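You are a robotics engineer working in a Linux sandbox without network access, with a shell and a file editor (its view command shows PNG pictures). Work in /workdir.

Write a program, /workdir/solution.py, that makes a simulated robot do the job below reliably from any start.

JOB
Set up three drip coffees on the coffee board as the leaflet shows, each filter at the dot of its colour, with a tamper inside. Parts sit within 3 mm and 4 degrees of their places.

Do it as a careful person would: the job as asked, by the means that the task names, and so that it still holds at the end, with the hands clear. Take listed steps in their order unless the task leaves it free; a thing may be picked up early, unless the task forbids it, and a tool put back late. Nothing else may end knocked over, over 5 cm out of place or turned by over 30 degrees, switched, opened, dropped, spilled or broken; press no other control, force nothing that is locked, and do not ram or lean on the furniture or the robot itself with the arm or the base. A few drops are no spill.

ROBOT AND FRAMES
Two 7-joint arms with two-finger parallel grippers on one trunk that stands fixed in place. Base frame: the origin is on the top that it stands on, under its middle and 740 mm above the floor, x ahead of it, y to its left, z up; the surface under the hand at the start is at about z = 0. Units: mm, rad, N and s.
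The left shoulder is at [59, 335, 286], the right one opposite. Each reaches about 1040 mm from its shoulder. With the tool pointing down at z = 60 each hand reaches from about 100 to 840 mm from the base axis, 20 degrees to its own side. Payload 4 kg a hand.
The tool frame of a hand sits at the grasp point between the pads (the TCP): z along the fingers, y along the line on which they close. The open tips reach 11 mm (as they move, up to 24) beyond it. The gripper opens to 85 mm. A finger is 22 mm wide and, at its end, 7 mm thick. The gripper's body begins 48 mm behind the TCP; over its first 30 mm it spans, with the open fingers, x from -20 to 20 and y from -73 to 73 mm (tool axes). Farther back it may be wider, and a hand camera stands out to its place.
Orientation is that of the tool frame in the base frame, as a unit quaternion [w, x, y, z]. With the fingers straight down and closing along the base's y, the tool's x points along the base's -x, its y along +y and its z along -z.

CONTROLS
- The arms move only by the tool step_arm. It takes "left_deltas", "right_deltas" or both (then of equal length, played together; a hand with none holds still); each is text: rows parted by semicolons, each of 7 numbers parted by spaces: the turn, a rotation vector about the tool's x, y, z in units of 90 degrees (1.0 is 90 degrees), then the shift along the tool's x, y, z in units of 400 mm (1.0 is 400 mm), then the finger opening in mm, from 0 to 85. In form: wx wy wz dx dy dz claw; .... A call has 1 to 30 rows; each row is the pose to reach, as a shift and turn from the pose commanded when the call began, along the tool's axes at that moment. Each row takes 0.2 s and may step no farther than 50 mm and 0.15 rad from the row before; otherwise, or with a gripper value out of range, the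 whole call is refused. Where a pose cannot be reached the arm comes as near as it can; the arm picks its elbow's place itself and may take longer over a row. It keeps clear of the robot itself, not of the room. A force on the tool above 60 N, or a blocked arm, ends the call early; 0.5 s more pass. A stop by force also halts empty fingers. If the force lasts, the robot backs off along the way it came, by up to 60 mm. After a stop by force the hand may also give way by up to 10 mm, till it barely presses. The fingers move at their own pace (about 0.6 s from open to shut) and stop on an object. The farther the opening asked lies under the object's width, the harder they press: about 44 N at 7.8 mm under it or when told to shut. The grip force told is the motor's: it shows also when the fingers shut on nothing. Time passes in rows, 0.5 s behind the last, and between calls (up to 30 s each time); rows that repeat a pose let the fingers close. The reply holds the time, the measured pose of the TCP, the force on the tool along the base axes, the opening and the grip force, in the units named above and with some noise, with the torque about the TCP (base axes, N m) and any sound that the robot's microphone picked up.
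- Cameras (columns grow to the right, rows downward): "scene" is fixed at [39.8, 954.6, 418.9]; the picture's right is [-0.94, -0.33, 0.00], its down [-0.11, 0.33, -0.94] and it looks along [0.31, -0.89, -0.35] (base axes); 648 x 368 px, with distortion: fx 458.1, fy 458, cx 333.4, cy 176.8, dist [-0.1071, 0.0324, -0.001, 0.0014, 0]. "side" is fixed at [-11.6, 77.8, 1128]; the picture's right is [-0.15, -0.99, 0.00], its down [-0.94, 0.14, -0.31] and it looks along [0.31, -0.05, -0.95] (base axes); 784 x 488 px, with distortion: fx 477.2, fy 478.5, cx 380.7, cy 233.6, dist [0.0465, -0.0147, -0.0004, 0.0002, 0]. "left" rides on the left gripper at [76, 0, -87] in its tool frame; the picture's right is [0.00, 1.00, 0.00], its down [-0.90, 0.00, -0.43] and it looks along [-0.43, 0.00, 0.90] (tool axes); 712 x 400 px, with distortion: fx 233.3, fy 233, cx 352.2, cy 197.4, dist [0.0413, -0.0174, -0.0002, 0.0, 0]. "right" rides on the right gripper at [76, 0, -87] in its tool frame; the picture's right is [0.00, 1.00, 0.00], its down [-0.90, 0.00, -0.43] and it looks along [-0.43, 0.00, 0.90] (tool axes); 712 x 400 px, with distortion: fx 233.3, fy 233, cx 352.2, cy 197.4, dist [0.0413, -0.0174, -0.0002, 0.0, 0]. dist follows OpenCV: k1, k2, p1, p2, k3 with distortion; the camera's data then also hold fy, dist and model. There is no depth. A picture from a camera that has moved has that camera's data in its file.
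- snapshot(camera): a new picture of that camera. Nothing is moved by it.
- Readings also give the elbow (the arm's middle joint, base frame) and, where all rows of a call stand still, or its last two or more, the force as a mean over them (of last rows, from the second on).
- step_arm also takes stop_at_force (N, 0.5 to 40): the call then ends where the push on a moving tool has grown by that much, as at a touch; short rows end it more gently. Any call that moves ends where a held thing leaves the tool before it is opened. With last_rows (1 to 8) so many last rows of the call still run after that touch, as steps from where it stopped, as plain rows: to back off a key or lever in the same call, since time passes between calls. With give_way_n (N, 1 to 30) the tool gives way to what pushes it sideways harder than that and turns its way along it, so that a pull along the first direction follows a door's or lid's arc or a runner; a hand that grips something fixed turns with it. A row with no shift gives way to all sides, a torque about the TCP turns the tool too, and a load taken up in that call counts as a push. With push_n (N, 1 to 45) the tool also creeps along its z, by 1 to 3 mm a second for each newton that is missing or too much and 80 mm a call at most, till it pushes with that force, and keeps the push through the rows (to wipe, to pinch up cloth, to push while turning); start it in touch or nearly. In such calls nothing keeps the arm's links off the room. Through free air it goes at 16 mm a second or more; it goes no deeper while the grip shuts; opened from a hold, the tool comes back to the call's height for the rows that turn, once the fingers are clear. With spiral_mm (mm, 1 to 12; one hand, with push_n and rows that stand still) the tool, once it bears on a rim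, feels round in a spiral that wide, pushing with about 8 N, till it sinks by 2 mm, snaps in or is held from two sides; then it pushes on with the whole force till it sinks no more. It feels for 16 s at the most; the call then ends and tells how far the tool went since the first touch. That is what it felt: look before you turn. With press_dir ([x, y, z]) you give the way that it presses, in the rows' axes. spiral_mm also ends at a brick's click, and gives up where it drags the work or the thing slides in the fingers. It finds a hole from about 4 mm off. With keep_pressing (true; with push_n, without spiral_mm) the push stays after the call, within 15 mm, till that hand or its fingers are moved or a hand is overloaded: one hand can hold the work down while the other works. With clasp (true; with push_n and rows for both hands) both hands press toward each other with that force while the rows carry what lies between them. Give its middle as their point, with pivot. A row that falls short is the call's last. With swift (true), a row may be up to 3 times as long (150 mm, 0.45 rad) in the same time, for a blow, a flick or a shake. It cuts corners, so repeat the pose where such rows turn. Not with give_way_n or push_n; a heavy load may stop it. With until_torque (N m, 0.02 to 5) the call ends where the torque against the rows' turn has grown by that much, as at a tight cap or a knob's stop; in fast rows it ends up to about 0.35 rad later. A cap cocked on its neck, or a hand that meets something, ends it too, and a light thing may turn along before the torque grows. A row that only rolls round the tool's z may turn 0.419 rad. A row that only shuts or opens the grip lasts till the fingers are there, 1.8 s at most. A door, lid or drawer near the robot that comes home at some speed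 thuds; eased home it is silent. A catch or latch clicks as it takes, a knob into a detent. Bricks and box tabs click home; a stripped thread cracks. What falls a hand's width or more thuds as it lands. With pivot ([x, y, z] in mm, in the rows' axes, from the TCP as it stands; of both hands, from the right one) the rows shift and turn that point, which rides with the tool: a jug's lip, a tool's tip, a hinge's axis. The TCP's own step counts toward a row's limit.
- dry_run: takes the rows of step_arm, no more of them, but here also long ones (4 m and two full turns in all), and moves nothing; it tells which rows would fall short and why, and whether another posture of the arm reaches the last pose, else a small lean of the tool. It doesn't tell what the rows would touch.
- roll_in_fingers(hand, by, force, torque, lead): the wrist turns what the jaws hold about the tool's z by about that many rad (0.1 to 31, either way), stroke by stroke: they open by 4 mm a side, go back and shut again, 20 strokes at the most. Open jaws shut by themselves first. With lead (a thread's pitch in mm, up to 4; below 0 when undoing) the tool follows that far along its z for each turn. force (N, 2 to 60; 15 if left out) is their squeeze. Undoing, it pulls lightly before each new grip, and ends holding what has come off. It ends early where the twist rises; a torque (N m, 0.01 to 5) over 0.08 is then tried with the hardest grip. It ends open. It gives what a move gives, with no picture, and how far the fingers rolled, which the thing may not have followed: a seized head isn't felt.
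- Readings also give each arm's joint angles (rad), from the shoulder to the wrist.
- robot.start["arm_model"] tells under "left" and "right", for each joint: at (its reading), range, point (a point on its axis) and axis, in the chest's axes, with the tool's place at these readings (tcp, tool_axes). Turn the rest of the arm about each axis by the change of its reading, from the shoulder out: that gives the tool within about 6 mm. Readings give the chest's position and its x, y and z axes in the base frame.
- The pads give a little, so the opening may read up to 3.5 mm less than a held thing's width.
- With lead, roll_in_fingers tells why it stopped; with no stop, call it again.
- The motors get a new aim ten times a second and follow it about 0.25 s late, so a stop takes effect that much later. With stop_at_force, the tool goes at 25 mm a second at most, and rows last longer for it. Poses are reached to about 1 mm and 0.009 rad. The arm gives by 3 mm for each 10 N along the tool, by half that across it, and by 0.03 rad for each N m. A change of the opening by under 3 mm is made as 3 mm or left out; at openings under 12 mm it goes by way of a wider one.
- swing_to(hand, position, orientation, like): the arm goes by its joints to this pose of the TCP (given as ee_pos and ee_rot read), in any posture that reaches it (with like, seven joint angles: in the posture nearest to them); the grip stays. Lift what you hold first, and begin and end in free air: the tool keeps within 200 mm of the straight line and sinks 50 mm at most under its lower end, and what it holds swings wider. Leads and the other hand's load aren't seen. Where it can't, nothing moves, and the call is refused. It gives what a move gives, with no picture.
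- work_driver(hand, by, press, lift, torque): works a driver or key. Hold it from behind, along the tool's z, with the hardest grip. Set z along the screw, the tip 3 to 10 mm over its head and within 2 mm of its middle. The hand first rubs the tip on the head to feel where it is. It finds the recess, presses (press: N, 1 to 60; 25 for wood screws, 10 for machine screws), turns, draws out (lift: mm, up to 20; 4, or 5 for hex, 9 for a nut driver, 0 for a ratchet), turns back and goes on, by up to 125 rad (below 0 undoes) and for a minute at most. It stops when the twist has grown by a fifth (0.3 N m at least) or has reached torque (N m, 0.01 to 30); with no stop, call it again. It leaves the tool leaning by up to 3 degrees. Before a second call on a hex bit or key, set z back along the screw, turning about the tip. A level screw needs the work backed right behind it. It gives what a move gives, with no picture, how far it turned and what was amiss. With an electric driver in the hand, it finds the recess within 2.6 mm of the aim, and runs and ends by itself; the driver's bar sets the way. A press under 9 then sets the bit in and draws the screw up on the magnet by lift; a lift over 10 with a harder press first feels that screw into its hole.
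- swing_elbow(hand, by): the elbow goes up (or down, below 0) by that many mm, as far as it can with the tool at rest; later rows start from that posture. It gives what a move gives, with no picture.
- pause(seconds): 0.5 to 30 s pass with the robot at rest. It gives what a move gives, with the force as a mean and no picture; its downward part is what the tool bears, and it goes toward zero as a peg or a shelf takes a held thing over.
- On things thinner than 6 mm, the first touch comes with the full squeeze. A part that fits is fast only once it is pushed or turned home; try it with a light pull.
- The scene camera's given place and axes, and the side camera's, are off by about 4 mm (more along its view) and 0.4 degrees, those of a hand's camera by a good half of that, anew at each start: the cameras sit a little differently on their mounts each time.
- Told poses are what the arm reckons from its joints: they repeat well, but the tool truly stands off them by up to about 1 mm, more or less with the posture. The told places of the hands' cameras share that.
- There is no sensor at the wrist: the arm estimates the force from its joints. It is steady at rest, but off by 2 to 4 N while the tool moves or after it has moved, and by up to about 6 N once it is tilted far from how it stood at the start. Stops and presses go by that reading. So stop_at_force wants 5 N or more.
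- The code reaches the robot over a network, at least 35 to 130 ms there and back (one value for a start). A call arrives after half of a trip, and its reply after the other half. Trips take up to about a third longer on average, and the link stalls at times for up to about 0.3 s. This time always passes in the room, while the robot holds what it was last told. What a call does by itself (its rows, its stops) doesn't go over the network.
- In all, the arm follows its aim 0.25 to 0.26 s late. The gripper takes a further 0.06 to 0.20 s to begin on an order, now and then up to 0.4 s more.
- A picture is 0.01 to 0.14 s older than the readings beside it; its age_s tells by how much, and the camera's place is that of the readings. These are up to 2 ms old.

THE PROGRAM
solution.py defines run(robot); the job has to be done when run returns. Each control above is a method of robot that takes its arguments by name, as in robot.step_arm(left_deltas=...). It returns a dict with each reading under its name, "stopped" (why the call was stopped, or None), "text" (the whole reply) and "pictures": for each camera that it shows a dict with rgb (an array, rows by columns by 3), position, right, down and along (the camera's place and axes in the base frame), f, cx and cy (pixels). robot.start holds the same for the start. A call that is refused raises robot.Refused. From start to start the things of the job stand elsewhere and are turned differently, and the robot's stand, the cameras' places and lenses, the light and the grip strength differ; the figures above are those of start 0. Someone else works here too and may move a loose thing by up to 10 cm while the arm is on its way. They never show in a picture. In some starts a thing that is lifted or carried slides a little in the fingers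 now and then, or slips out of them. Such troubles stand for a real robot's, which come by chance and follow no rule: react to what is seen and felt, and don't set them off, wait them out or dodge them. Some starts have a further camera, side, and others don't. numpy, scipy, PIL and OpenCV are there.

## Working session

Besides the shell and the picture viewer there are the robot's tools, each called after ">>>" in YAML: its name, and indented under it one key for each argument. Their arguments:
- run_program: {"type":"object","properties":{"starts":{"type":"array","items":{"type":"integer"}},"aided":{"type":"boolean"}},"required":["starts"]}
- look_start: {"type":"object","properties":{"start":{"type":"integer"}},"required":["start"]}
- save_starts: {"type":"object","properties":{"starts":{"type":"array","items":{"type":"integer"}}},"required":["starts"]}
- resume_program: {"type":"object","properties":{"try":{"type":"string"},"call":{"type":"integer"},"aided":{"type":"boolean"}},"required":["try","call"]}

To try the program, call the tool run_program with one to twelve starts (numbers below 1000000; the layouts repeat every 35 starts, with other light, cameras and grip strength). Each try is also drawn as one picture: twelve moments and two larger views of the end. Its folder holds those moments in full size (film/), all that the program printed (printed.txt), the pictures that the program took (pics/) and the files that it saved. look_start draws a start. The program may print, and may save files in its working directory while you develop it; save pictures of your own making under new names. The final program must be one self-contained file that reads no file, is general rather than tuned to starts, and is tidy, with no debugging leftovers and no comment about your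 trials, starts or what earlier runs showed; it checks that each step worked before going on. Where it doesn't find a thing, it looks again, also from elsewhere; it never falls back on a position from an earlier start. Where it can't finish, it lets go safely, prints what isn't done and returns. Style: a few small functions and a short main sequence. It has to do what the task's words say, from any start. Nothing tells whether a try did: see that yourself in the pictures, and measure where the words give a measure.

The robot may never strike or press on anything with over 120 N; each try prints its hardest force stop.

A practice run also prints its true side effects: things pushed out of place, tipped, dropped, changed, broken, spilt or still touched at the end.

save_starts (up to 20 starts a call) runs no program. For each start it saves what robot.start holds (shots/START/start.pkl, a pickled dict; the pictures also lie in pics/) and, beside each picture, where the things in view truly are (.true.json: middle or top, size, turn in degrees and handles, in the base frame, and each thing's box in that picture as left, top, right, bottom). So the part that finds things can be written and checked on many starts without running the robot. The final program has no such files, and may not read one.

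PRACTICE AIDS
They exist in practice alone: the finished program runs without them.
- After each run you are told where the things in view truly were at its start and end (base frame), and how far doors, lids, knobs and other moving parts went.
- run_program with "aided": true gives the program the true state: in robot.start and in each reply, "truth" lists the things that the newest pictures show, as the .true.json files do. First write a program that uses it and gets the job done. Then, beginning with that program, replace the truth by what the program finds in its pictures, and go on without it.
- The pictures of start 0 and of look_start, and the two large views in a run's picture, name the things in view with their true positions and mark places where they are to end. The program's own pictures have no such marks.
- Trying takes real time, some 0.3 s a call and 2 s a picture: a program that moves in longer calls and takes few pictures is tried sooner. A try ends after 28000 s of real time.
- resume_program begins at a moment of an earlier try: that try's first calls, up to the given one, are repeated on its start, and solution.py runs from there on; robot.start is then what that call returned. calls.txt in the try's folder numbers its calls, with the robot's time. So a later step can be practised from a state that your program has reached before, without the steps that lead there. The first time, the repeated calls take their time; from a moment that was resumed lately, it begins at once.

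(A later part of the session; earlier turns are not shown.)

```bash
cd /workdir/dev; cat src/40_arm.py src/50_room.py src/60_plan.py
```

```text
# ---------------------------------------------------------------- arms

CAMERA = np.array([76.0, 0.0, -87.0])  # in the tool frame
SIGHT = np.array([-0.1, 0.0, 1.0])     # a line of sight from there that passes clear of what the hand holds
HIGH = 320.0                           # at this height the hand passes over everything


@dataclass(frozen=True)
class Pose:
    """A tool pose: pointing down, leant by tilt about the line of closing, turned by yaw."""
    at: np.ndarray
    yaw: float
    tilt: float = 0.0

    @property
    def axes(self):
        return turn(UP, self.yaw) @ turn([0, 1, 0], self.tilt) @ DOWN

    def moved(self, shift):
        return replace(self, at=self.at + shift)

    def raised(self, z):
        """This pose, lifted to z if it is lower."""
        return self.moved(UP * max(z - self.at[2], 0))

    def backed(self, rise):
        """This pose, drawn back along the fingers until it has risen that much."""
        along = self.axes[:, 2]
        return self.moved(along * rise / along[2])

    def watching(self, point):
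        """This pose, shifted on the level until its camera has a good view of the point."""
        camera, sight = self.at + self.axes @ CAMERA, self.axes @ SIGHT
        return self.moved(point - camera - sight * (point - camera)[2] / sight[2])


def tip_reach(width):
    """How far the finger tips stand beyond the TCP at this opening."""
    return np.sqrt(57.15 ** 2 - (width / 2 - 5.6) ** 2) - 32.65


class Arm:
    def __init__(self, robot, hand):
        self.robot, self.hand = robot, hand
        self.side = 1 if hand == 'left' else -1
        model = robot.start['arm_model'][hand]
        joints = np.array(model['point'] + [model['tcp']]) + robot.start['chest position']
        self.shoulder = np.append(joints[0, :2], joints[1, 2])
        self.lengths = np.linalg.norm(np.diff(joints[[1, 3, 5, 7]], axis=0), axis=1)
        self.limits = np.array(model['range'])
        self.claw = 85.0
        self.mount = np.zeros(6)
        self.held = None  # the part between the fingers, in the tool frame
        self.read(robot.start)

    def read(self, reply, aim=None):
        """Takes in a reply and keeps track of the commanded pose; tells whether the aim was reached."""
        self.at = np.array(reply[self.hand + '_ee_pos'])
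        self.axes = Rotation.from_quat(reply[self.hand + '_ee_rot'], scalar_first=True).as_matrix()
        self.width = reply[self.hand + '_width']
        self.joints = np.array(reply[self.hand + '_joint angles'])
        self.elbow = np.array(reply[self.hand + '_elbow'])
        self.aim_at, self.aim_axes = self.at, self.axes
        if aim is None or reply['stopped']:
            return False
        lag = Rotation.from_matrix(self.axes @ aim.axes.T).as_rotvec()
        if np.linalg.norm(self.at - aim.at) > 5 or np.linalg.norm(lag) > 0.04:
            return False
        self.aim_at = aim.at + 0.3 * (self.at - aim.at)
        self.aim_axes = Rotation.from_rotvec(0.3 * lag).as_matrix() @ aim.axes
        return True

    @property
    def pose(self):
        axes = self.aim_axes
        return Pose(self.aim_at, np.arctan2(-axes[0, 1], axes[1, 1]), np.arctan2(axes[2, 0], -axes[2, 2]))

    @property
    def load(self):
        """The held part, in the base frame."""
        return replace(self.held, foot=self.at + self.axes @ self.held.foot, axis=self.axes @ self.held.axis)

    def polar(self, pose):
        """Radius, bearing, height, twist and tilt about the shoulder, alike for both arms."""
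        x, y = pose.at[:2] - self.shoulder[:2]
        bearing = np.arctan2(self.side * y, x)
        twist = (self.side * pose.yaw - bearing + 0.3) % (2 * np.pi) - 0.3
        return np.array([np.hypot(x, y), bearing, pose.at[2], twist, pose.tilt])

    def from_polar(self, radius, bearing, z=HIGH, twist=0.35, tilt=0.0):
        x, y = self.shoulder[:2] + radius * np.array([np.cos(bearing), self.side * np.sin(bearing)])
        return Pose(np.array([x, y, z]), self.side * (bearing + twist), tilt)

    def yaw_at(self, point, twist):
        return self.side * (self.polar(Pose(point, 0))[1] + twist)

    def posture(self, pose):
        """Joint angles with the elbow up, or None if the pose is out of easy reach."""
        upper, fore, hand = self.lengths
        mirror = np.diag([1, self.side, 1])
        axes = mirror @ pose.axes @ mirror
        x, y, z = mirror @ (pose.at - self.shoulder) - hand * axes[:, 2]
        span, bearing = np.linalg.norm([x, y, z]), np.arctan2(y, x)
        if not upper - fore < span < upper + fore - 12:
            return None
        elbow = np.pi - np.arccos((upper ** 2 + fore ** 2 - span ** 2) / (2 * upper * fore))
        lean = np.arctan2(np.hypot(x, y), z) - np.arccos((upper ** 2 + span ** 2 - fore ** 2) / (2 * upper * span))
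        wrist = (turn(UP, bearing) @ turn([0, 1, 0], lean + elbow)).T @ axes
        joints = np.array([-bearing, lean, 0, elbow, np.arctan2(wrist[1, 2], wrist[0, 2]),
                           np.arccos(np.clip(wrist[2, 2], -1, 1)), np.arctan2(-wrist[2, 1], wrist[2, 0])])
        inside = (joints > self.limits[:, 0] + 0.06) & (joints < self.limits[:, 1] - 0.06)
        return joints if inside.all() and abs(joints[4]) < 1.2 else None

    def reaches(self, poses):
        return all(self.posture(pose) is not None for pose in poses)

    def body(self):
        """The arm as balls (x, y, z, radius), from its base outward."""
        wrist = self.at - self.lengths[2] * self.axes[:, 2]
        chain = [self.shoulder * LEVEL, self.shoulder, self.elbow, wrist, self.at - 60 * self.axes[:, 2]]
        return np.vstack([np.c_[np.linspace(a, b, 14), np.full(14, radius)]
                          for a, b, radius in zip(chain, chain[1:], (52, 62, 55, 80))])

    @staticmethod
    def line(a, b):
        """Poses along the straight way from a to b."""
        spin = (b.yaw - a.yaw + np.pi) % (2 * np.pi) - np.pi
        count = int(max(np.linalg.norm(b.at - a.at) / 40, np.hypot(spin, b.tilt - a.tilt) / 0.12)) + 1
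        return [Pose(a.at + k * (b.at - a.at), a.yaw + k * spin, a.tilt + k * (b.tilt - a.tilt))
                for k in np.arange(1, count + 1) / count]

    def arc(self, a, b):
        """Poses along the way round the shoulder from a to b."""
        a, b = self.polar(a), self.polar(b)
        d = b - a
        length = np.linalg.norm([d[0], max(a[0], b[0]) * d[1], d[2]])
        count = int(max(length / 40, np.hypot(d[1] + d[3], d[4]) / 0.12)) + 1
        return [self.from_polar(*(a + k * d)) for k in np.arange(1, count + 1) / count]

    def call(self, control, **arguments):
        try:
            return getattr(self.robot, control)(**arguments)
        except self.robot.Refused as refusal:
            raise Trouble(f'{control} was refused: {refusal}') from None

    def play(self, poses, **options):
        """Sends the poses as rows of one call; tells whether the last one was reached."""
        rows = []
        for pose in poses:
            spin = Rotation.from_matrix(self.aim_axes.T @ pose.axes).as_rotvec() / (np.pi / 2)
            shift = self.aim_axes.T @ (pose.at - self.aim_at) / 400
            rows.append(' '.join(f'{v:.6f}' for v in (*spin, *shift, self.claw)))
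        reply = self.call('step_arm', **{self.hand + '_deltas': ';'.join(rows)}, **options)
        reached = self.read(reply, poses[-1])
        note('move', self, poses[-1], reply, reached)  # DEV
        if self.held and ('left the tool' in (reply['stopped'] or '') or self.width < KINDS[self.held.kind].width - 6):
            part, self.held = self.load, None
            raise Dropped(part)
        return reached

    def follow(self, poses):
        poses = poses + poses[-1:]
        for first in range(0, len(poses), 30):
            if not self.play(poses[first:first + 30]):
                raise Stuck(f'the {self.hand} arm did not get where it was sent')

    def go(self, *poses):
        """Moves in straight lines through the poses."""
        self.follow([step for a, b in zip((self.pose, *poses), poses) for step in self.line(a, b)])

    def feel(self, pose):
        """Moves gently toward the pose and stops at a touch; tells whether it got there."""
        return self.play(self.line(self.pose, pose), stop_at_force=7)

    def fingers(self, opening):
        self.claw = float(np.clip(opening, 0, 85))
        self.play([self.pose])

    def swing(self, pose):
        """Goes to the pose by the joints, which also puts the elbow up again."""
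        reply = self.call('swing_to', hand=self.hand, position=pose.at.tolist(), like=self.posture(pose).tolist(),
                          orientation=Rotation.from_matrix(pose.axes).as_quat(scalar_first=True).tolist())
        reached = self.read(reply, pose)
        note('swing', self, pose, reply, reached)  # DEV
        if not reached:
            raise Stuck(f'the {self.hand} arm did not swing to where it was sent')

    def look(self):
        reply = self.call('snapshot', camera=self.hand)
        note('pic', self, reply)  # DEV
        return Shot(reply['pictures'][self.hand], self)


# ---------------------------------------------------------------- the table and keeping clear

MAST_BALLS = np.c_[np.linspace([0, 0, 100], [-150, 0, 800], 30), np.full(30, 26)]
MAST_BOXES = [(np.array([0, 0, 92]), np.eye(3), np.array([77, 29, 17])),
              (np.array([0, 0, 40]), np.eye(3), np.array([44, 44, 40]))]


def hand_balls(width):
    """The hand with its wrist and cameras as balls (x, y, z, radius), in the tool frame."""
    tip, pad = tip_reach(width), width / 2
    finger = [(x, pad + 6, tip - back, 7) for x in (-5, 5) for back in (7, 18, 29)]
    finger += [(0, pad + 14, tip - 46, 20), (0, (pad + 72) / 2, (tip - 124) / 2, 17), (0, 53, -78, 18),
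               (0, 16, -80, 32), (62, 28, -157, 22)]
    middle = [(86, 0, -100, 24), (58, 0, -115, 14), (62, 0, -157, 22), (-42, 0, -100, 26)]
    middle += [(0, 0, -back, 43) for back in range(120, 340, 35)]
    return np.vstack([finger, np.multiply(finger, [1, -1, 1, 1]), middle])


def load_balls(held):
    """The outline of a held part as balls, in the tool frame."""
    kind = KINDS[held.kind]
    top = 8 if held.kind in KNOBBED else kind.height
    rims = np.vstack([circle(kind.radius - 3, z, 12) for z in (3, top / 2, top - 3)])
    return np.c_[held.foot + rims @ axes_along(held.axis).T, np.full(len(rims), 3)]


def outside(gaps):
    """Signed distance to a convex solid, given the gaps to its faces on the last axis."""
    return np.linalg.norm(np.maximum(gaps, 0), axis=-1) + np.minimum(gaps.max(-1), 0)


class Obstacles:
    def __init__(self, parts, boxes, balls):
        self.posts = np.array([(*p.foot[:2], KINDS[p.kind].radius, p.top[2]) for p in parts]).reshape(-1, 4)
        self.boxes = MAST_BOXES + boxes
        self.balls = np.vstack([MAST_BALLS, balls])

    def gaps(self, points):
        around = cdist(points[:, :2], self.posts[:, :2]) - self.posts[:, 2]
        gaps = [outside(np.dstack([around, points[:, 2:] - self.posts[:, 3]])).min(1, initial=np.inf),
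                (cdist(points, self.balls[:, :3]) - self.balls[:, 3]).min(1)]
        return np.min(gaps + [outside(abs((points - middle) @ axes) - half) for middle, axes, half in self.boxes], 0)

    def clearance(self, poses, shape):
        """The least gap between the shape, at any of the poses, and the obstacles."""
        points = np.vstack([pose.at + shape[:, :3] @ pose.axes.T for pose in poses])
        return (self.gaps(points) - np.tile(shape[:, 3], len(poses))).min()


class Table:
    """What is known of the things on the table."""

    def __init__(self):
        self.board = self.leaflet = None
        self.loose = []
        self.stacks = {colour: {} for colour in COLOURS}  # by kind, how far each part sits off its place

    @property
    def placed(self):
        return [self.board.seat(kind, colour, stack[kind]) for colour, stack in self.stacks.items() for kind in stack]

    @property
    def free_height(self):
        return max([part.top[2] for part in self.loose + self.placed] + [KINDS['tin'].height]) + 18

    def lacks(self, part):
        """Whether a part like this one is still unaccounted for."""
        return sum(map(part.is_like, self.loose + self.placed)) < (1 if part.colour or part.kind == 'tin' else 3)

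    def take_in(self, shots):
        """Brings the loose parts up to date; returns those of them that the pictures show."""
        spots = table_grid(4)
        spots[self.board.covers(spots), 2] = BOARD_SIZE[2]
        solids = [self.leaflet.face()] + [part.hull() for part in self.placed]
        kinds = [kind for kind in KINDS if any(kind not in stack for stack in self.stacks.values())]
        fresh, shown = [], []
        for part in sorted((p for shot in shots for p in find_parts(shot, kinds, spots, solids)), key=lambda p: -p.score):
            if all(apart(part.foot, other.foot) > 45 for other in fresh):
                fresh.append(part)
        for new, old in sorted(product(fresh, self.loose), key=lambda pair: apart(pair[0].foot, pair[1].foot)):
            moved = apart(new.foot, old.foot)
            if new in fresh and old not in shown and new.is_like(old) and moved < (20 if self.lacks(new) else 130):
                if moved > 15 or new.score > old.score:
                    note('shift', old, new)  # DEV
                    old.foot, old.score = new.foot, new.score
                fresh.remove(new)
                shown.append(old)
        for new in fresh:
            if self.lacks(new):
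                note('new', new)  # DEV
                self.loose.append(new)
                shown.append(new)
        return shown

    def take_out(self, part):
        self.loose = [other for other in self.loose if other is not part]
        for colour, stack in self.stacks.items():
            if apart(part.foot, self.board.seat(part.kind, colour).foot) < 15:
                stack.pop(part.kind, None)

    def obstacles(self, arms, arm, without=None):
        """What is in the way of this arm, but for the parts that stand at one spot."""
        parts = [part for part in self.loose + self.placed if without is None or apart(part.foot, without) > 15]
        balls = np.vstack([other.body()[:14] if other is arm else other.body() for other in arms])
        return Obstacles(parts, self.leaflet.boxes() + [self.board.box()], balls)


# ---------------------------------------------------------------- choosing grips and ways

TILTS = np.radians([0, -12, 12, -24, 24, -34, 34])
TWISTS = np.radians(np.arange(15, 345, 15))


def grip_pose(part, yaw, tilt):
    kind = KINDS[part.kind]
    overlap = (kind.grip - kind.tips - 9 * abs(np.sin(tilt))) / np.cos(tilt)
    pose = Pose(part.foot + kind.grip * part.axis, yaw, tilt)
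    return pose.moved(pose.axes[:, 2] * (overlap - tip_reach(kind.width)))


def in_tool(part, at, axes):
    return replace(part, foot=axes.T @ (part.foot - at), axis=axes.T @ part.axis)


def setting_pose(held, foot, yaw):
    """The pose in which the held part stands upright on the given foot."""
    pose = Pose(foot, yaw, np.arctan2(held.axis[0], -held.axis[2]))
    return pose.moved(-pose.axes @ held.foot)


def cost_of(gap, twist):
    return np.inf if gap < 2 else 10 * np.exp(-gap / 6) + 0.15 * abs(twist - 0.5)


class Planner:
    def __init__(self, table, arms):
        self.table, self.arms = table, arms

    def grip_gap(self, arm, part, pose):
        """The least gap of hand and part on the way to this grip and back."""
        obstacles = self.table.obstacles(self.arms, arm, part.foot)
        way = [pose.backed(rise) for rise in (0, 25, 50, 75, self.table.free_height)]
        if not arm.reaches([way[0], way[-1]]):
            return -np.inf
        return min(obstacles.clearance(way, hand_balls(KINDS[part.kind].opening)),
                   obstacles.clearance(way[1:], load_balls(in_tool(part, pose.at, pose.axes))) + 10)

    def best_grip(self, arm, part, tilt):
        poses = [grip_pose(part, arm.yaw_at(part.foot, twist), tilt) for twist in TWISTS]
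        costs = [cost_of(self.grip_gap(arm, part, pose), twist) for pose, twist in zip(poses, TWISTS)]
        return min(costs), poses[np.argmin(costs)]

    def viewpoint(self, held, foot, yaw):
        """Where the hand, carrying this part, looks at the place that it goes to."""
        pose = setting_pose(held, foot, yaw).moved(UP * (self.table.free_height - foot[2]))
        return pose.watching(foot + UP * KINDS[held.kind].plunge)

    def best_setting(self, arm, held, foot):
        """The cost and the yaw of the best way to set the held part down there."""
        def cost(twist):
            pose = setting_pose(held, foot, arm.yaw_at(foot, twist))
            view = self.viewpoint(held, foot, pose.yaw)
            way = [pose, pose.raised(view.at[2]), view]
            if not arm.reaches(way):
                return np.inf
            return cost_of(min(obstacles.clearance(way, hand), obstacles.clearance([view], load) + 5), twist)
        obstacles = self.table.obstacles(self.arms, arm, foot)
        hand, load = hand_balls(min(KINDS[held.kind].width + 12, 85)), load_balls(held)
        costs = [cost(twist) for twist in TWISTS]
        return min(costs), arm.yaw_at(foot, TWISTS[np.argmin(costs)])

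    def transfer(self, part, foot, max_tilt):
        """The arm and the grip that best take the part to that foot; None if there is none."""
        best, least = None, np.inf
        for tilt, arm in product(TILTS[abs(TILTS) <= max_tilt], self.arms):
            cost = 3 * abs(tilt) + apart(arm.shoulder, part.foot) / 500
            if cost < least:
                grip_cost, pose = self.best_grip(arm, part, tilt)
                cost += grip_cost
            if cost < least:
                cost += self.best_setting(arm, in_tool(part, pose.at, pose.axes), foot)[0]
            if cost < least:
                best, least = (arm, pose), cost
        note('plan', part, best, least)  # DEV
        return best

    def free_spots(self):
        """Bare spots of the table that the arms reach with ease, the roomiest first."""
        spots = table_grid(30)
        reach = cdist(spots[:, :2], [arm.shoulder[:2] for arm in self.arms]).min(1)
        spots = spots[(reach > 290) & (reach < 560) & (spots[:, 0] > 120) & (abs(spots[:, 1]) < 520)]
        gaps = self.table.obstacles(self.arms, None).gaps(spots + UP * 10)
        order = np.argsort(abs(spots[:, 1]) / 20 - np.minimum(gaps, 90))
        return spots[order][gaps[order] > 55][:40]

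    def way(self, arm, goal):
        """Poses to the goal: up, round the shoulder and down, no higher than is needed to keep clear."""
        def merit(way):
            return min(obstacles.clearance(way[1:-1], shape), 14) - 8 * (not arm.reaches(way))
        obstacles, start = self.table.obstacles(self.arms, arm), arm.pose
        shape, hang = hand_balls(arm.claw), 25
        if arm.held:
            shape, hang = np.vstack([hand_balls(arm.width), load_balls(arm.held)]), arm.at[2] - arm.load.foot[2]
        ways = []
        for height in np.arange(self.table.free_height + hang, 370, 25):
            a, b = start.raised(height), goal.raised(height)
            inner, outer = sorted(map(arm.polar, (a, b)), key=lambda polar: polar[0])
            corner = arm.from_polar(max(inner[0], 330), *outer[1:])
            for middle in (arm.arc(a, b), arm.arc(a, corner) + arm.arc(corner, b)):
                ways.append(arm.line(start, a) + middle + arm.line(b, goal))
                if merit(ways[-1]) >= 14:
                    return ways[-1]
        note('tight way', max(map(merit, ways)))  # DEV
        return max(ways, key=merit)
```

```bash
cd /workdir/dev; cat src/70_job.py
```

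```text
# ---------------------------------------------------------------- the job

SURVEY = [(320, 1.3, 0.25), (480, 0.7, 0), (320, 0.35, 0.25), (480, 0.1, 0),  # radius, bearing and tilt
          (480, -0.5, 0), (320, -0.5, 0.25), (320, -1.3, 0.25)]
ATTEMPTS = 10
TOLERANCE = 3.0


class Job:
    def __init__(self, robot):
        self.arms = [Arm(robot, 'left'), Arm(robot, 'right')]
        self.table = Table()
        self.planner = Planner(self.table, self.arms)
        self.active = self.arms[0]
        self.last_seen = None  # where a part was let go of or went missing

    def park(self, arm):
        """Takes the arm out to its own side, with the elbow up."""
        rest = arm.from_polar(350, 1.25)
        if np.linalg.norm(rest.at - arm.at) < 10:
            return
        before = arm.from_polar(370, 1.05)
        try:
            arm.follow(self.planner.way(arm, before) if self.table.leaflet else
                       arm.line(arm.pose, arm.pose.raised(HIGH)) + arm.arc(arm.pose.raised(HIGH), before))
        except Stuck:
            arm.play(arm.line(arm.pose, arm.pose.raised(HIGH)))
        arm.swing(rest)

    def engage(self, arm):
        """Clears the table for this arm."""
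        for other in self.arms:
            if other is not arm or abs(arm.joints[2]) > 1.3:
                self.park(other)
        self.active = arm

    def travel(self, arm, goal):
        try:
            arm.follow(self.planner.way(arm, goal))
        except Stuck:
            self.park(arm)
            arm.follow(self.planner.way(arm, goal))

    def overlook(self, arm, pose):
        """A picture from a pose that is high above everything."""
        self.engage(arm)
        arm.follow(self.planner.way(arm, pose) if arm.at[2] < HIGH - 5 else arm.arc(arm.pose, pose))
        return arm.look()

    def sweep(self, twist):
        """Pictures of the whole table, each with the arm that took it."""
        for arm, (radius, bearing, tilt) in product(self.arms, SURVEY):
            yield arm, self.overlook(arm, arm.from_polar(radius, bearing, HIGH, twist, tilt * np.cos(twist)))

    def survey(self):
        """Finds the board, the leaflet and the parts, and calibrates the hands' cameras."""
        for arm in self.arms:
            self.park(arm)
        pictures = []
        for twist in (0.35, 1.9):
            pictures += self.sweep(twist)
            self.table.board = find_board([shot for _, shot in pictures])
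            if self.table.board:
                break
        else:
            raise Trouble('the board was not found')
        self.locate_leaflet()
        for arm in self.arms[::-1]:
            self.calibrate(arm)
        for arm, shot in pictures:
            shot.remount(arm.mount)
        self.table.take_in([shot for _, shot in pictures])
        note('surveyed', self.table)  # DEV
        if len(self.table.loose) <= len(STEPS) * len(COLOURS):
            self.table.take_in([shot for _, shot in self.sweep(1.9)])

    def locate_leaflet(self):
        for arm, shift in product(self.arms[::-1], ([120, 0, HIGH], [40, 0, HIGH], [120, 150, HIGH], [120, -150, HIGH])):
            poses = [Pose(self.table.board.middle + shift + [0, y, 0], 0.0, -0.45) for y in (-20, 20)]
            if arm.reaches(poses) and abs(arm.polar(poses[0])[3] - np.pi) < np.pi:
                self.table.leaflet = find_leaflet(*(self.overlook(arm, pose) for pose in poses))
                if self.table.leaflet:
                    return
        raise Trouble('the leaflet was not found')

    def calibrate(self, arm):
        """Fits the camera's mount to pictures of the dots, taken while the hand turns over the board."""
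        self.engage(arm)
        middle, shots = self.table.board.middle, []
        for z, twist in ((270, 0.3), (145, 0.3), (145, 1.87), (145, 3.44), (145, 5.0), (270, 3.44)):
            pose = Pose(middle + UP * z, arm.yaw_at(middle, twist))
            self.travel(arm, pose)
            shots.append(arm.look())
        self.table.board, arm.mount, count = fit_board(self.table.board, shots, arm.mount, calibrate=True)
        if count < 8:
            raise Trouble('too few dots were seen to calibrate a camera')

    def views_of(self, point):
        """Pictures of a spot from several sides."""
        for twist in (0.35, 2.0, 4.0):
            for arm in sorted(self.arms, key=lambda arm: (bool(not arm.held), apart(arm.shoulder, point))):
                radius, bearing = arm.polar(Pose(point, 0))[:2]
                pose = arm.from_polar(np.clip(radius, 320, 560), bearing, HIGH, twist)
                if abs(bearing) < 1.7 and arm.reaches([pose]):
                    yield arm, self.overlook(arm, pose)
                    break

    def find(self, seat):
        """The nearest loose part for this seat; if none is known, the table is searched for one."""
        def known():
            return [part for part in self.table.loose if part.is_like(seat)]
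        hint, self.last_seen = self.last_seen, None
        if hint is not None:
            for _, shot in self.views_of(hint):
                self.table.take_in([shot])
                if not self.table.lacks(seat):
                    break
        for _, shot in () if known() else chain(self.sweep(0.35), self.sweep(1.9)):
            self.table.take_in([shot])
            if known():
                break
        if not known():
            raise Missing(f'no upright {seat} was found')
        return min(known(), key=lambda part: apart(part.foot, seat.foot))

    def approach(self, arm, part, pose):
        """Comes down over the part, looking twice; tells whether the planned grip still holds."""
        kind, planned = KINDS[part.kind], part.foot
        self.engage(arm)
        arm.claw = kind.opening
        self.travel(arm, pose.backed(self.table.free_height + 25 - pose.at[2]))
        for rise in (None, kind.height - kind.tips + 12):
            if rise:
                arm.go(pose.backed(rise))
            note('tag', 'near' if rise else 'far', part)  # DEV
            shot, part.score = arm.look(), 0
            if part in self.table.loose and part not in self.table.take_in([shot]):
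                self.table.loose.remove(part)
                self.last_seen = part.foot
                arm.go(pose.backed(self.table.free_height))
                raise Trouble(f'the {part} is not where it was')
            part.foot = measure(shot, part, [4, 4, 0, 0]).foot
            note('vs', 'near' if rise else 'far', part, arm)  # DEV
            pose = grip_pose(part, pose.yaw, pose.tilt)
            if apart(part.foot, planned) > 8 or self.planner.grip_gap(arm, part, pose) < 0:
                return False
        return True

    def grip(self, arm, part, yaw, tilt):
        """Takes the part from just above it and lifts it clear."""
        kind, pose = KINDS[part.kind], grip_pose(part, yaw, tilt)
        above = pose.backed(kind.height - kind.tips + 4)
        arm.go(above)
        if arm.feel(pose):
            arm.fingers(kind.width - 10)
            note('tag', 'grip', part)  # DEV
            seen = measure(arm.look(), part, [6, 6, 0, 0], yaw, [1, 1, 0, 0])
            note('vs', 'grip', seen, arm)  # DEV
            if -4.5 < arm.width - kind.width < 2.5 and seen.score > 0.5:
                self.table.take_out(part)
                arm.held = in_tool(seen, arm.at, arm.axes)
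                arm.held.foot[1] = 0
                return arm.go(pose.backed(max(self.table.free_height - part.foot[2], 10)))
            arm.fingers(kind.opening)
        arm.go(above, above.backed(30))
        raise Trouble(f'the {part} was not gripped')

    def fetch(self, part, foot, max_tilt):
        """Picks the part up for that place; returns the arm, or None if no grip serves both places."""
        for _ in range(ATTEMPTS):
            plan = self.planner.transfer(part, foot, max_tilt)
            if not plan:
                return None
            arm, pose = plan
            if self.approach(arm, part, pose):
                self.grip(arm, part, pose.yaw, pose.tilt)
                return arm
        raise Trouble(f'the {part} does not stay put')

    def watch_load(self, arm, shot):
        """Follows the held part if it has slid or turned in the fingers."""
        load = arm.load
        seen = measure(shot, load, [6, 1.5, 12, 0.15], arm.pose.yaw, [1.5, 1, 0.3, 40])
        note('held', load, seen, arm)  # DEV
        if seen.score > 0.6 and max(np.linalg.norm(seen.foot - load.foot), np.linalg.norm(seen.top - load.top)) > 1.5:
            arm.held = in_tool(seen, arm.at, arm.axes)
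            arm.held.foot[1] = 0

    def carry(self, arm, foot):
        """Takes the held part to where the camera sees its place; returns that picture."""
        cost, yaw = self.planner.best_setting(arm, arm.held, foot)
        if cost == np.inf:
            raise Trouble(f'the {arm.held} cannot be brought to its place as it is held')
        self.travel(arm, self.planner.viewpoint(arm.held, foot, yaw))
        note('tag', 'view', arm.load)  # DEV
        shot = arm.look()
        self.watch_load(arm, shot)
        return shot

    def aim(self, arm, kind, colour):
        """Carries the held part to its stack and measures where exactly its foot has to go."""
        for _ in range(3):
            shot = self.carry(arm, self.table.board.seat(kind, colour).foot)
            if kind in GOES_INTO:
                offset = self.table.stacks[colour][GOES_INTO[kind]]
                host = measure(shot, self.table.board.seat(GOES_INTO[kind], colour, offset), [6, 6, 0, 0])
                note('vs', 'below', host, arm, self.table.board.seat(kind, colour, offset).foot)  # DEV
                if host.score > 0.6:
                    centring = -offset / max(1, np.linalg.norm(offset) / KINDS[kind].slack)
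                    return host.foot * LEVEL + centring + UP * KINDS[kind].seat
            else:
                self.table.board, _, dots = fit_board(self.table.board, [shot], arm.mount)
                if dots:
                    return self.table.board.seat(kind, colour).foot
            shots = [shot for _, shot in self.views_of(self.table.board.middle)]
            self.table.board = find_board(shots) or self.table.board
        raise Trouble(f'the place for the {arm.held} was not seen')

    def lower(self, arm, foot):
        """Lowers the held part onto that foot; if it is stopped at another height, it is lifted again."""
        plunge, start = KINDS[arm.held.kind].plunge, arm.pose

        def over(rise):
            return setting_pose(arm.held, foot + UP * rise, start.yaw)
        arm.go(over(0).raised(start.at[2]), over(plunge + 12))
        note('tag', 'hover', arm.load)  # DEV
        self.watch_load(arm, arm.look())
        arm.go(over(plunge + 4))
        note('over', arm.load, foot, arm)  # DEV
        arm.feel(over(-6))
        note('seated', arm.load, foot, arm)  # DEV
        if abs(arm.load.foot[2] - foot[2]) < 2.5:
            return True
        arm.go(arm.pose.raised(start.at[2]))
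        return False

    def release(self, arm):
        """Opens the fingers a little and draws the hand up clear of the part."""
        part, arm.held = arm.load, None
        arm.fingers(KINDS[part.kind].width + (7 if part.kind in KNOBBED else 12))
        arm.go(arm.pose.raised(max(part.top[2] + 50, self.table.free_height + 25)))

    def inspect(self, kind, colour):
        """Looks from above the dot whether the part is in its stack, and how far off its place."""
        arm, board = self.active, self.table.board
        eye = board.dot(colour) * LEVEL + UP * (max(board.seat(kind, colour).top[2] + 25, self.table.free_height) + 112)
        yaw = arm.side * max(arm.side * arm.yaw_at(board.seat(kind, colour).foot, 0.35), 0)
        self.travel(arm, Pose(eye - Pose(eye, yaw).axes @ CAMERA, yaw))
        note('tag', 'check', board.seat(kind, colour))  # DEV
        shot = arm.look()
        self.table.board = fit_board(board, [shot], arm.mount)[0]
        seat = self.table.board.seat(kind, colour)
        seen = measure(shot, seat, [8, 8, 0, 0])
        if kind in KNOBBED:
            seen.score = Rings(shot, seen.foot[None]).roundness(kind, edge=1)[0]
        note('vs', 'check', seen, arm, seat.foot)  # DEV
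        if seen.score > 0.6:
            self.table.stacks[colour][kind], self.last_seen = seen.foot - seat.foot, None

    def set_in(self, arm, kind, colour):
        """Sets the held part into its stack, taking aim anew if it catches on the way."""
        for _ in range(4):
            if self.lower(arm, self.aim(arm, kind, colour)):
                self.last_seen = arm.load.foot
                return self.release(arm)
        raise Trouble(f'the {arm.held} does not go into its place')

    def set_aside(self, arm, spots):
        """Stands the held part on the first of the spots that it can be brought to."""
        for spot in spots:
            if self.planner.best_setting(arm, arm.held, spot)[0] < 5:
                self.carry(arm, spot)
                if self.lower(arm, spot):
                    self.table.loose.append(replace(arm.load, foot=spot, axis=UP, score=0))
                    return self.release(arm)
        raise Trouble(f'no spot was found to set the {arm.held} down')

    def restage(self, part, seat):
        """Moves a part to a spot from which it can be taken to its seat in one go."""
        self.table.loose.remove(part)
        spots = (spot for spot in self.planner.free_spots() if self.planner.transfer(part, spot, np.inf)
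                 and self.planner.transfer(replace(part, foot=spot), seat.foot, KINDS[part.kind].max_tilt))
        spot = next(spots, None)
        self.table.loose.append(part)
        if spot is None:
            raise Missing(f'the {part} is out of reach')
        arm = self.fetch(part, spot, np.inf)
        if arm:
            self.set_aside(arm, [spot])

    def empty_hands(self):
        for arm in self.arms:
            if arm.held:
                self.set_aside(arm, self.planner.free_spots())

    def install(self, kind, colour):
        """Puts one part in its place, and starts over until it is seen to sit true."""
        stack = self.table.stacks[colour]
        for attempt in range(ATTEMPTS):
            try:
                self.empty_hands()
                seat = self.table.board.seat(kind, colour)
                if self.last_seen is not None and apart(self.last_seen, seat.foot) < 40:
                    self.inspect(kind, colour)
                if kind in stack and np.linalg.norm(stack[kind]) < min(KINDS[kind].limit + 0.15 * attempt, TOLERANCE):
                    return
                part = self.table.board.seat(kind, colour, stack[kind]) if kind in stack else self.find(seat)
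                arm = self.fetch(part, seat.foot, KINDS[kind].max_tilt)
                if arm:
                    self.set_in(arm, kind, colour)
                elif kind not in stack:
                    self.restage(part, seat)
            except Missing as trouble:
                return print(trouble)
            except Trouble as trouble:
                print(f'{trouble}; trying again')
                if isinstance(trouble, Dropped):
                    self.last_seen = trouble.part.foot

    def finish(self):
        """Sets down what is still held, clears the hands away and tells what is not done."""
        for step in (self.empty_hands, *(partial(self.park, arm) for arm in self.arms)):
            try:
                step()
            except Trouble as trouble:
                print(trouble)
        left = [f'{kind} at the {colour} dot' for kind, colour in product(STEPS, COLOURS)
                if np.linalg.norm(self.table.stacks[colour].get(kind, np.inf)) > TOLERANCE]
        print('Not done: ' + ', '.join(left) if left else 'All three coffees are set up.')


def run(robot):
    job = Job(robot)
    try:
        job.survey()
        for (layer, kind), colour in product(enumerate(STEPS), COLOURS):
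            if len(job.table.stacks[colour]) == layer:
                job.install(kind, colour)
    except Trouble as trouble:
        print(trouble)
    job.finish()
    note('end')  # DEV
```

```bash
cd /workdir; ls; ls runs* 2>/dev/null | head -80; cat dev/common.py dev/lib.py dev/ev.py dev/crops.py
```

```text
__pycache__
dev
pics
runs
shots
solution.py
start0
view
002_start1
004_start0
005_start0
006_start1
007_start1
008_start13
008_start14
008_start2
008_start4
008_start6
009_start13
009_start3
010_start13
010_start14
010_start3
010_start5
011_start0
011_start10
011_start11
011_start12
011_start15
011_start16
011_start17
011_start7
011_start8
011_start9
012_start0
013_start10
014_start17
015_start10
016_start17
import pickle, json, glob, os, numpy as np, cv2
def load(s): return pickle.load(open(f'/workdir/shots/{s}/start.pkl','rb'))
def truth(s):
    out={}
    for f in glob.glob(f'/workdir/shots/{s}/pics/*.true.json'):
        for t in json.load(open(f))['things']:
            out[(t['name'],tuple(t['centre']))]=t
    return list(out.values())
def save(name,rgb,scale=1,interp=cv2.INTER_CUBIC):
    if scale!=1: rgb=cv2.resize(rgb,None,fx=scale,fy=scale,interpolation=interp)
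    cv2.imwrite(f'/workdir/view/{name}.png',rgb[...,::-1] if rgb.ndim==3 else rgb)
def grid(ims,cols):
    h=max(i.shape[0] for i in ims); w=max(i.shape[1] for i in ims)
    rows=(len(ims)+cols-1)//cols
    g=np.zeros((rows*h,cols*w,3),np.uint8)
    for k,i in enumerate(ims):
        if i.ndim==2: i=np.dstack([i]*3)
        g[(k//cols)*h:(k//cols)*h+i.shape[0],(k%cols)*w:(k%cols)*w+i.shape[1]]=i
    return g
from scipy.spatial.transform import Rotation as Rot
def qmat(q): return Rot.from_quat([q[1], q[2], q[3], q[0]]).as_matrix()
def readpic(path):
    p=json.load(open(path[:-4]+'.json')); p={k:(np.array(v) if isinstance(v,list) else v) for k,v in p.items()}
    p['rgb']=cv2.imread(path)[...,::-1].copy(); return p
def proj(p,X):
    R=np.array([p['right'],p['down'],p['along']]); c=(X-p['position'])@R.T
    x,y=c[...,0]/c[...,2],c[...,1]/c[...,2]; k1,k2,p1,p2,k3=p['dist']; r2=x*x+y*y; g=1+k1*r2+k2*r2*r2+k3*r2**3
    return np.stack([p['f']*(x*g+2*p1*x*y+p2*(r2+2*x*x))+p['cx'],p['fy']*(y*g+p1*(r2+2*y*y)+2*p2*x*y)+p['cy']],-1)
def rect(p,x0,x1,y0,y1,z,s):
    X,Y=np.meshgrid(np.arange(x1,x0,-s),np.arange(y1,y0,-s),indexing='ij')
    uv=proj(p,np.dstack([X,Y,np.full(X.shape,z)])).astype(np.float32)
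    return cv2.remap(p['rgb'],uv[...,0],uv[...,1],cv2.INTER_CUBIC)
def ray(p,uv):
    K=np.array([[p['f'],0,p['cx']],[0,p['fy'],p['cy']],[0,0,1]])
    n=cv2.undistortPointsIter(np.array(uv,float).reshape(-1,1,2),K,np.array(p['dist'],float),None,None,(3,30,1e-9)).reshape(-1,2)
    d=np.c_[n,np.ones(len(n))]@np.array([p['right'],p['down'],p['along']]); return d/np.linalg.norm(d,axis=1,keepdims=True)
def tri(obs):
    A=np.zeros((3,3));b=np.zeros(3)
    for p,uv in obs:
        d=ray(p,uv)[0];M=np.eye(3)-np.outer(d,d);A+=M;b+=M@p['position']
    return np.linalg.solve(A,b)
def runset(run):
    """entries of a run's piclog with their picture paths"""
    L=json.load(open(f'/workdir/runs/{run}/piclog.json'))
    files=sorted((f for f in glob.glob(f'/workdir/runs/{run}/pics/*.png') if not os.path.basename(f).startswith('000_') and f.endswith(('_left.png','_right.png'))),key=lambda f:int(os.path.basename(f).split('_')[0]))
    assert len(files)==len(L),(run,len(files),len(L))
    for l,f in zip(L,files): l['file']=f; l['run']=run
    return L
RUNS=['007_start1','008_start2','008_start4','008_start6','008_start13','008_start14']
import glob, os, sys
from common import *
_src=''.join(open(f'/workdir/dev/src/{n}').read() for n in ['10_head.py','20_shot.py','30_see.py','40_arm.py','50_room.py'] if os.path.exists(f'/workdir/dev/src/{n}'))
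import linecache; linecache.cache['SRC']=(len(_src),None,_src.splitlines(True),'SRC')
def note(*a): pass
exec(compile(_src,'SRC','exec'))
NAMES = {'small coffee glass': 'glass', 'drip plate': 'plate', 'filter cup': 'cup', 'coffee tamper': 'tamper', 'filter lid': 'lid'}
def true_parts(truth):
    out = []
    for t in truth:
        for n, k in NAMES.items():
            if t['name'].endswith(n):
                c = t['name'].split()[0]
                p = Part(k, c if c in COLOURS else None, np.array(t['centre']) - UP * KINDS[k].height / 2); p.tilt = t['tilt']
                if abs(p.foot[2]) < 1: p.foot[2] = 0
                out.append(p)
        if t['name'].startswith('coffee tin'):
            p=Part('tin', None, np.array(t['centre']) * [1, 1, 0]); p.tilt=0; out.append(p)
    return out
def true_board(L):
    b=[t for l in L for t in l['truth'] if t['name']=='coffee board'][0]
    return Board(np.array(b['centre'])*LEVEL, np.radians(b['yaw'] + 90), COLOURS)
def shot_of(l,mount=None):
    import types; return Shot(readpic(l['file']),types.SimpleNamespace(at=np.array(l['at']),axes=np.array(l['axes']),width=l['width'],mount=np.zeros(6) if mount is None else mount))
def show(shot):
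    return np.uint8(np.clip(np.nan_to_num(shot.rgb*200,nan=0)+np.isnan(shot.rgb)*[120,0,120],0,255))
import json,glob,numpy as np
from collections import defaultdict
H={'glass':82,'plate':16,'cup':60,'tamper':35,'lid':28}
def true_of(l,p):
    ts=[t for t in l['truth'] or [] if p['kind'] in t['name'] and (p['colour'] or '') in t['name']]
    mid=np.array(p['foot'])+np.array(p['axis'])*H[p['kind']]/2
    if not ts: return None,None
    t=min(ts,key=lambda t:np.linalg.norm(mid-t['centre'])); return mid-t['centre'],t
def Rz(a): return np.array([[np.cos(a),-np.sin(a),0],[np.sin(a),np.cos(a),0],[0,0,1]])
def events(pat):
    for d in sorted(glob.glob(f'/workdir/runs/{pat}')):
        L=json.load(open(d+'/piclog.json')); E=[json.loads(x) for x in open(d+'/events.jsonl')]
        yield d.split('/')[-1],L,E
from lib import *
from ev import events
def part_of(p): return Part(p['kind'],p['colour'],np.array(p['foot']),np.array(p['axis']))
def crop(l,part,half=45,size=300,draw=True,raw=True):
    s=shot_of(l,np.array(l['mount']))
    pic=readpic(l['file'])
    K=s.lens; size_=pic['rgb'].shape[1::-1]
    px,_=cv2.initUndistortRectifyMap(K,np.array(pic['dist']),None,K,size_,cv2.CV_32FC2)
    im=cv2.remap(pic['rgb'],px,None,cv2.INTER_CUBIC) if raw else show(s)
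    mid=(part.foot+part.top)/2; c=s.project(mid); h=half*K[0,0]/((mid-s.at)@s.matrix[2]); k=size/(2*h)
    M=np.array([[k,0,size/2-k*c[0]],[0,k,size/2-k*c[1]]]); out=cv2.warpAffine(im,M,(size,size),flags=cv2.INTER_CUBIC)
    if draw:
        for r,z,f in EDGES[part.kind]:
            for p in s.project(part.foot+circle(r,z,24)@axes_along(part.axis).T):
                q=M@np.r_[p,1]; cv2.circle(out,(int(round(q[0])),int(round(q[1]))),1,(0,255,0),-1)
    return out
```

View /workdir/start0/pics/000_side.png

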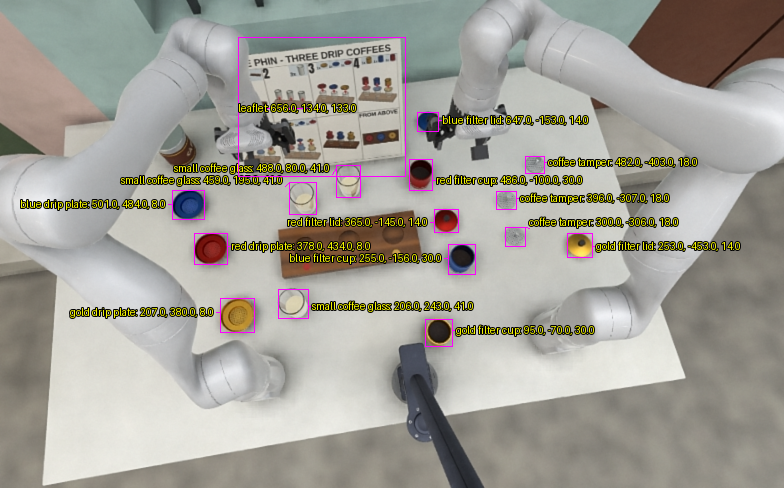

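```bash
cd /workdir/runs; for r in 013_start10 014_start17 015_start10 016_start17; do echo == $r; head -c 2500 $r/printed.txt; done; cat /workdir/solution.py | head -80
```

```text
== 013_start10
57.0 16.9
Traceback (most recent call last):
  File "solution.py", line 7, in run
    r=robot.step_arm(left_deltas=f'0 0 0 0 0 0 {w}'); print(r['left_width'],r['left_grip_force']); print(glass(robot.snapshot(camera='left')))
                                                                                                         ~~~~~^^^^^^^^^^^^^^^^^^^^^^^^^^^^^^^
  File "solution.py", line 5, in glass
    p=np.array(r['left_ee_pos']); t=min((t for t in r['truth'] if 'glass' in t['name']),key=lambda t:np.linalg.norm(p-t['centre'])); return t['centre'],t['tilt']
               ~^^^^^^^^^^^^^^^
KeyError: 'left_ee_pos'
== 014_start17
57.2 16.6
Traceback (most recent call last):
  File "solution.py", line 7, in run
    r=robot.step_arm(left_deltas=f'0 0 0 0 0 0 {w}'); print(r['left_width'],r['left_grip_force']); print(glass(robot.snapshot(camera='left')))
                                                                                                         ~~~~~^^^^^^^^^^^^^^^^^^^^^^^^^^^^^^^
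  File "solution.py", line 5, in glass
    p=np.array(r['left_ee_pos']); t=min((t for t in r['truth'] if 'glass' in t['name']),key=lambda t:np.linalg.norm(p-t['centre'])); return t['centre'],t['tilt']
               ~^^^^^^^^^^^^^^^
KeyError: 'left_ee_pos'
== 015_start10
57.0 16.9
([458.0, 32.0, 41.0], 0)
57.0 17.4 None [458.3, 32.6, 193.7]
([458.0, 32.0, 159.0], 0)
57.0 17.5 None
([458.0, 32.0, 159.0], 0)
57.0 17.2 None
([458.0, 32.0, 158.0], 0)
== 016_start17
57.2 16.6
([551.0, 490.0, 41.0], 0)
57.2 20.9 None [550.9, 489.4, 193.7]
([551.0, 490.0, 159.0], 0)
57.2 20.9 None
([551.0, 490.0, 159.0], 0)
57.2 21.1 None
([552.0, 490.0, 159.0], 1)
import numpy as np
UNDER=2.0; LIFT=118
def run(robot):
    def glass(r):
        p=np.array(robot.start['left_ee_pos']); t=min((t for t in r['truth'] if 'glass' in t['name']),key=lambda t:np.linalg.norm(p-t['centre'])); return t['centre'],t['tilt']
    w=57-UNDER
    r=robot.step_arm(left_deltas=f'0 0 0 0 0 0 {w}'); print(r['left_width'],r['left_grip_force']); print(glass(robot.snapshot(camera='left')))
    r=robot.step_arm(left_deltas=';'.join(f'0 0 0 0 0 {-LIFT*k/3/400} {w}' for k in (1,2,3,3))); print(r['left_width'],r['left_grip_force'],r['stopped'],r['left_ee_pos']); print(glass(robot.snapshot(camera='left')))
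    for k in range(2):
        r=robot.step_arm(left_deltas=';'.join(f'0 0 0 0 {10*k/400} 0 {w}' for k in (1,2,3,2,1,0))); print(r['left_width'],r['left_grip_force'],r['stopped']); print(glass(robot.snapshot(camera='left')))
```

```bash
cd /workdir/runs; grep -h -B3 -A6 "slipped" 011_start*/printed.txt 010_start*/printed.txt | cut -c1-260 | head -150
```

```text
  near glass score 0.88 err [0.7 0.3 0.0] tilt 0
  grip glass score 1.00 err [-0.3 0.6 0.0] tilt 0 w 57.0 in tool [-0.1 0.4 75.7]
  t137.5 ODD move left [458.8 32.3 193.7] yaw -0.12 tilt 0.00 err [-0.5 -0.2 0.9] w 47.2 F [0.4, 1.4, 0.5] q [0.38 0.58 -0.42 1.50 0.25 1.11 2.41] stopped in row 4 (left hand): the held thing left the tool; the commanded pose is now the measured one []
the glass slipped out of the fingers; trying again
  t139.5 MOVED blue lid [462 -78 0] -> [496 -98 0] score 0.66 err [-1.6 1.3 0.0]
t149.4 plan glass [450 272 0] ('left', '[393.86 -0.15 75.71 0.52 0.00]') 0.8
  far glass score 0.82 err [0.2 0.7 0.0] tilt 0
  near glass score 0.85 err [-0.1 0.8 0.0] tilt 0
  grip glass score 1.00 err [0.4 1.1 0.0] tilt 0 w 57.0 in tool [-0.0 0.6 76.9]
  held  [-0.5 0.2 0.0] lean 0.2 score 1.00 err [0.5 0.6 -0.4] tilt 1 tool tilt -0.00
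--
  over red plate [-0.2 0.2 10.7]
  seated red plate [-0.3 0.1 10.8]
  held  [0.1 1.0 0.0] lean -0.2 score 0.80 err [-1.1 3.0 6.0] tilt 14 tool tilt 0.15
the red plate slipped out of the fingers; trying again
  t559.2 MOVED tamper [200 -377 0] -> [198 -393 0] score 0.41 err [-2.5 -13.9 -0.5]
  t565.5 MOVED tamper [198 -393 0] -> [200 -378 0] score 0.78 err [-0.2 0.8 -0.5]
no upright red plate was found
t640.1 plan blue plate [441 233 0] ('left', '[393.02 -0.25 16.90 0.52 0.00]') 0.88
  t653.0 ODD move left [440.8 232.7 143.0] yaw 0.27 tilt 0.00 err [-0.2 0.5 -0.6] w 85.1 F [0.0, 0.8, -0.3] q [-0.13 0.47 -0.52 1.92 0.31 0.84 2.32] None ['heard: thud, thud']
  far blue plate score 0.88 err [-1.1 -0.5 0.0] tilt 0
--
  near tamper score 0.66 err [-0.4 -0.7 -0.5] tilt 0
  grip tamper score 0.89 err [-0.6 -0.0 -0.5] tilt 1 w 12.9 in tool [12.5 -0.5 48.0]
  t791.6 ODD move right [164.5 14.4 222.9] yaw -2.11 tilt -0.42 err [-1.0 0.8 -1.0] w 2.3 F [-0.4, -0.1, 2.1] q [0.75 0.64 -0.77 1.53 0.25 1.53 -0.53] stopped in row 16 (right hand): the held thing left the tool; the commanded pose is now the measured one ['he
the tamper slipped out of the fingers; trying again
  t805.4 NEW tamper [135 -5 0] 0.78 err [-2.0 -0.7 -0.5]
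t805.4 plan tamper [135 -5 0] ('left', '[343.12 -1.35 47.49 0.79 0.00]') 1.39
  far tamper score 0.83 err [1.4 -0.2 -0.5] tilt 0
  near tamper score 0.63 err [-0.3 -0.8 -0.5] tilt 0
  grip tamper score 0.93 err [-0.6 0.2 -0.5] tilt 0 w 12.9 in tool [-0.4 0.3 47.1]
  held SLID [-1.5 -0.6 -0.9] lean 2.9 score 0.94 err [-0.9 -0.6 -0.7] tilt 0 tool tilt -0.00
--
  near glass score 0.48 err [-0.1 -1.5 0.0] tilt 0
  grip glass score 0.90 err [0.1 -1.6 0.0] tilt 0 w 57.2 in tool [0.2 -0.6 75.6]
  t191.2 ODD move left [550.7 489.7 193.7] yaw 0.58 tilt 0.00 err [0.1 -0.1 0.5] w 47.2 F [-0.6, 1.8, -0.5] q [-0.39 0.59 -0.13 1.42 0.08 1.13 2.82] stopped in row 4 (left hand): the held thing left the tool; the commanded pose is now the measured one ['heard:
the glass slipped out of the fingers; trying again
no upright glass was found
t323.2 plan red plate [424 509 0] ('left', '[405.36 0.46 16.90 0.52 0.00]') 0.92
  far red plate score 0.88 err [-0.4 -0.9 0.0] tilt 0
  near red plate score 0.93 err [-0.6 -0.9 0.0] tilt 0
  grip red plate score 1.00 err [-0.7 -1.3 0.0] tilt 1 w 76.8 in tool [-0.2 -0.5 17.4]
  held  [0.3 -0.5 -0.1] lean -0.2 score 1.00 err [-0.6 -1.0 -0.3] tilt 1 tool tilt 0.00
--
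  near tamper score 0.61 err [0.6 -1.3 -0.5] tilt 0
  grip tamper score 0.82 err [-0.0 -0.4 -0.5] tilt 1 w 12.8 in tool [0.4 0.3 48.3]
  t459.2 ODD move left [258.6 -283.4 221.5] yaw -0.74 tilt 0.00 err [0.1 -0.2 -2.3] w 2.0 F [0.4, 0.7, -0.9] q [1.04 1.00 -0.77 0.70 0.63 1.59 2.37] stopped in row 6 (left hand): the held thing left the tool; the commanded pose is now the measured one ['heard:
the tamper slipped out of the fingers; trying again
  t474.1 NEW tamper [259 -282 0] 0.79 err [-1.1 1.0 -0.5]
t474.1 plan tamper [259 -282 0] ('right', '[208.08 -0.23 48.83 0.51 0.21]') 1.17
  far tamper score 0.66 err [-1.5 0.3 -0.5] tilt 0
  near tamper score 0.68 err [-2.4 0.6 -0.5] tilt 0
  grip tamper score 0.95 err [-1.3 -1.2 -0.5] tilt 1 w 12.8 in tool [-7.1 -0.6 48.7]
  held SLID [-0.5 0.4 3.8] lean 0.9 score 0.99 err [-1.8 -0.1 3.0] tilt 1 tool tilt 0.20
--
  near red lid score 0.91 err [-0.5 0.2 0.0] tilt 0
  grip red lid score 1.00 err [-0.9 0.4 0.0] tilt 0 w 14.8 in tool [0.0 0.1 39.2]
  t465.4 ODD move right [397.7 137.0 213.2] yaw 0.47 tilt -0.00 err [91.1 -370.7 0.5] w 5.2 F [0.5, -1.4, 0.1] q [-0.34 0.55 -0.86 1.64 0.45 1.16 2.21] stopped in row 4 (right hand): the held thing left the tool; the commanded pose is now the measured one ['he
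the red lid slipped out of the fingers; trying again
  t467.1 NEW red lid [472 -302 0] 0.78 err [-0.0 0.2 0.0]
t467.1 plan red lid [472 -302 0] ('right', '[413.13 -0.07 39.47 0.52 0.00]') 0.83
  far red lid score 0.85 err [-0.7 -0.2 0.0] tilt 0
  near red lid score 0.91 err [-0.6 0.1 0.0] tilt 0
  grip red lid score 1.00 err [-0.6 0.4 0.0] tilt 1 w 14.8 in tool [0.5 -0.0 39.6]
  held  [0.6 0.9 0.2] lean -0.3 score 1.00 err [-0.7 1.5 0.3] tilt 1 tool tilt -0.00
```

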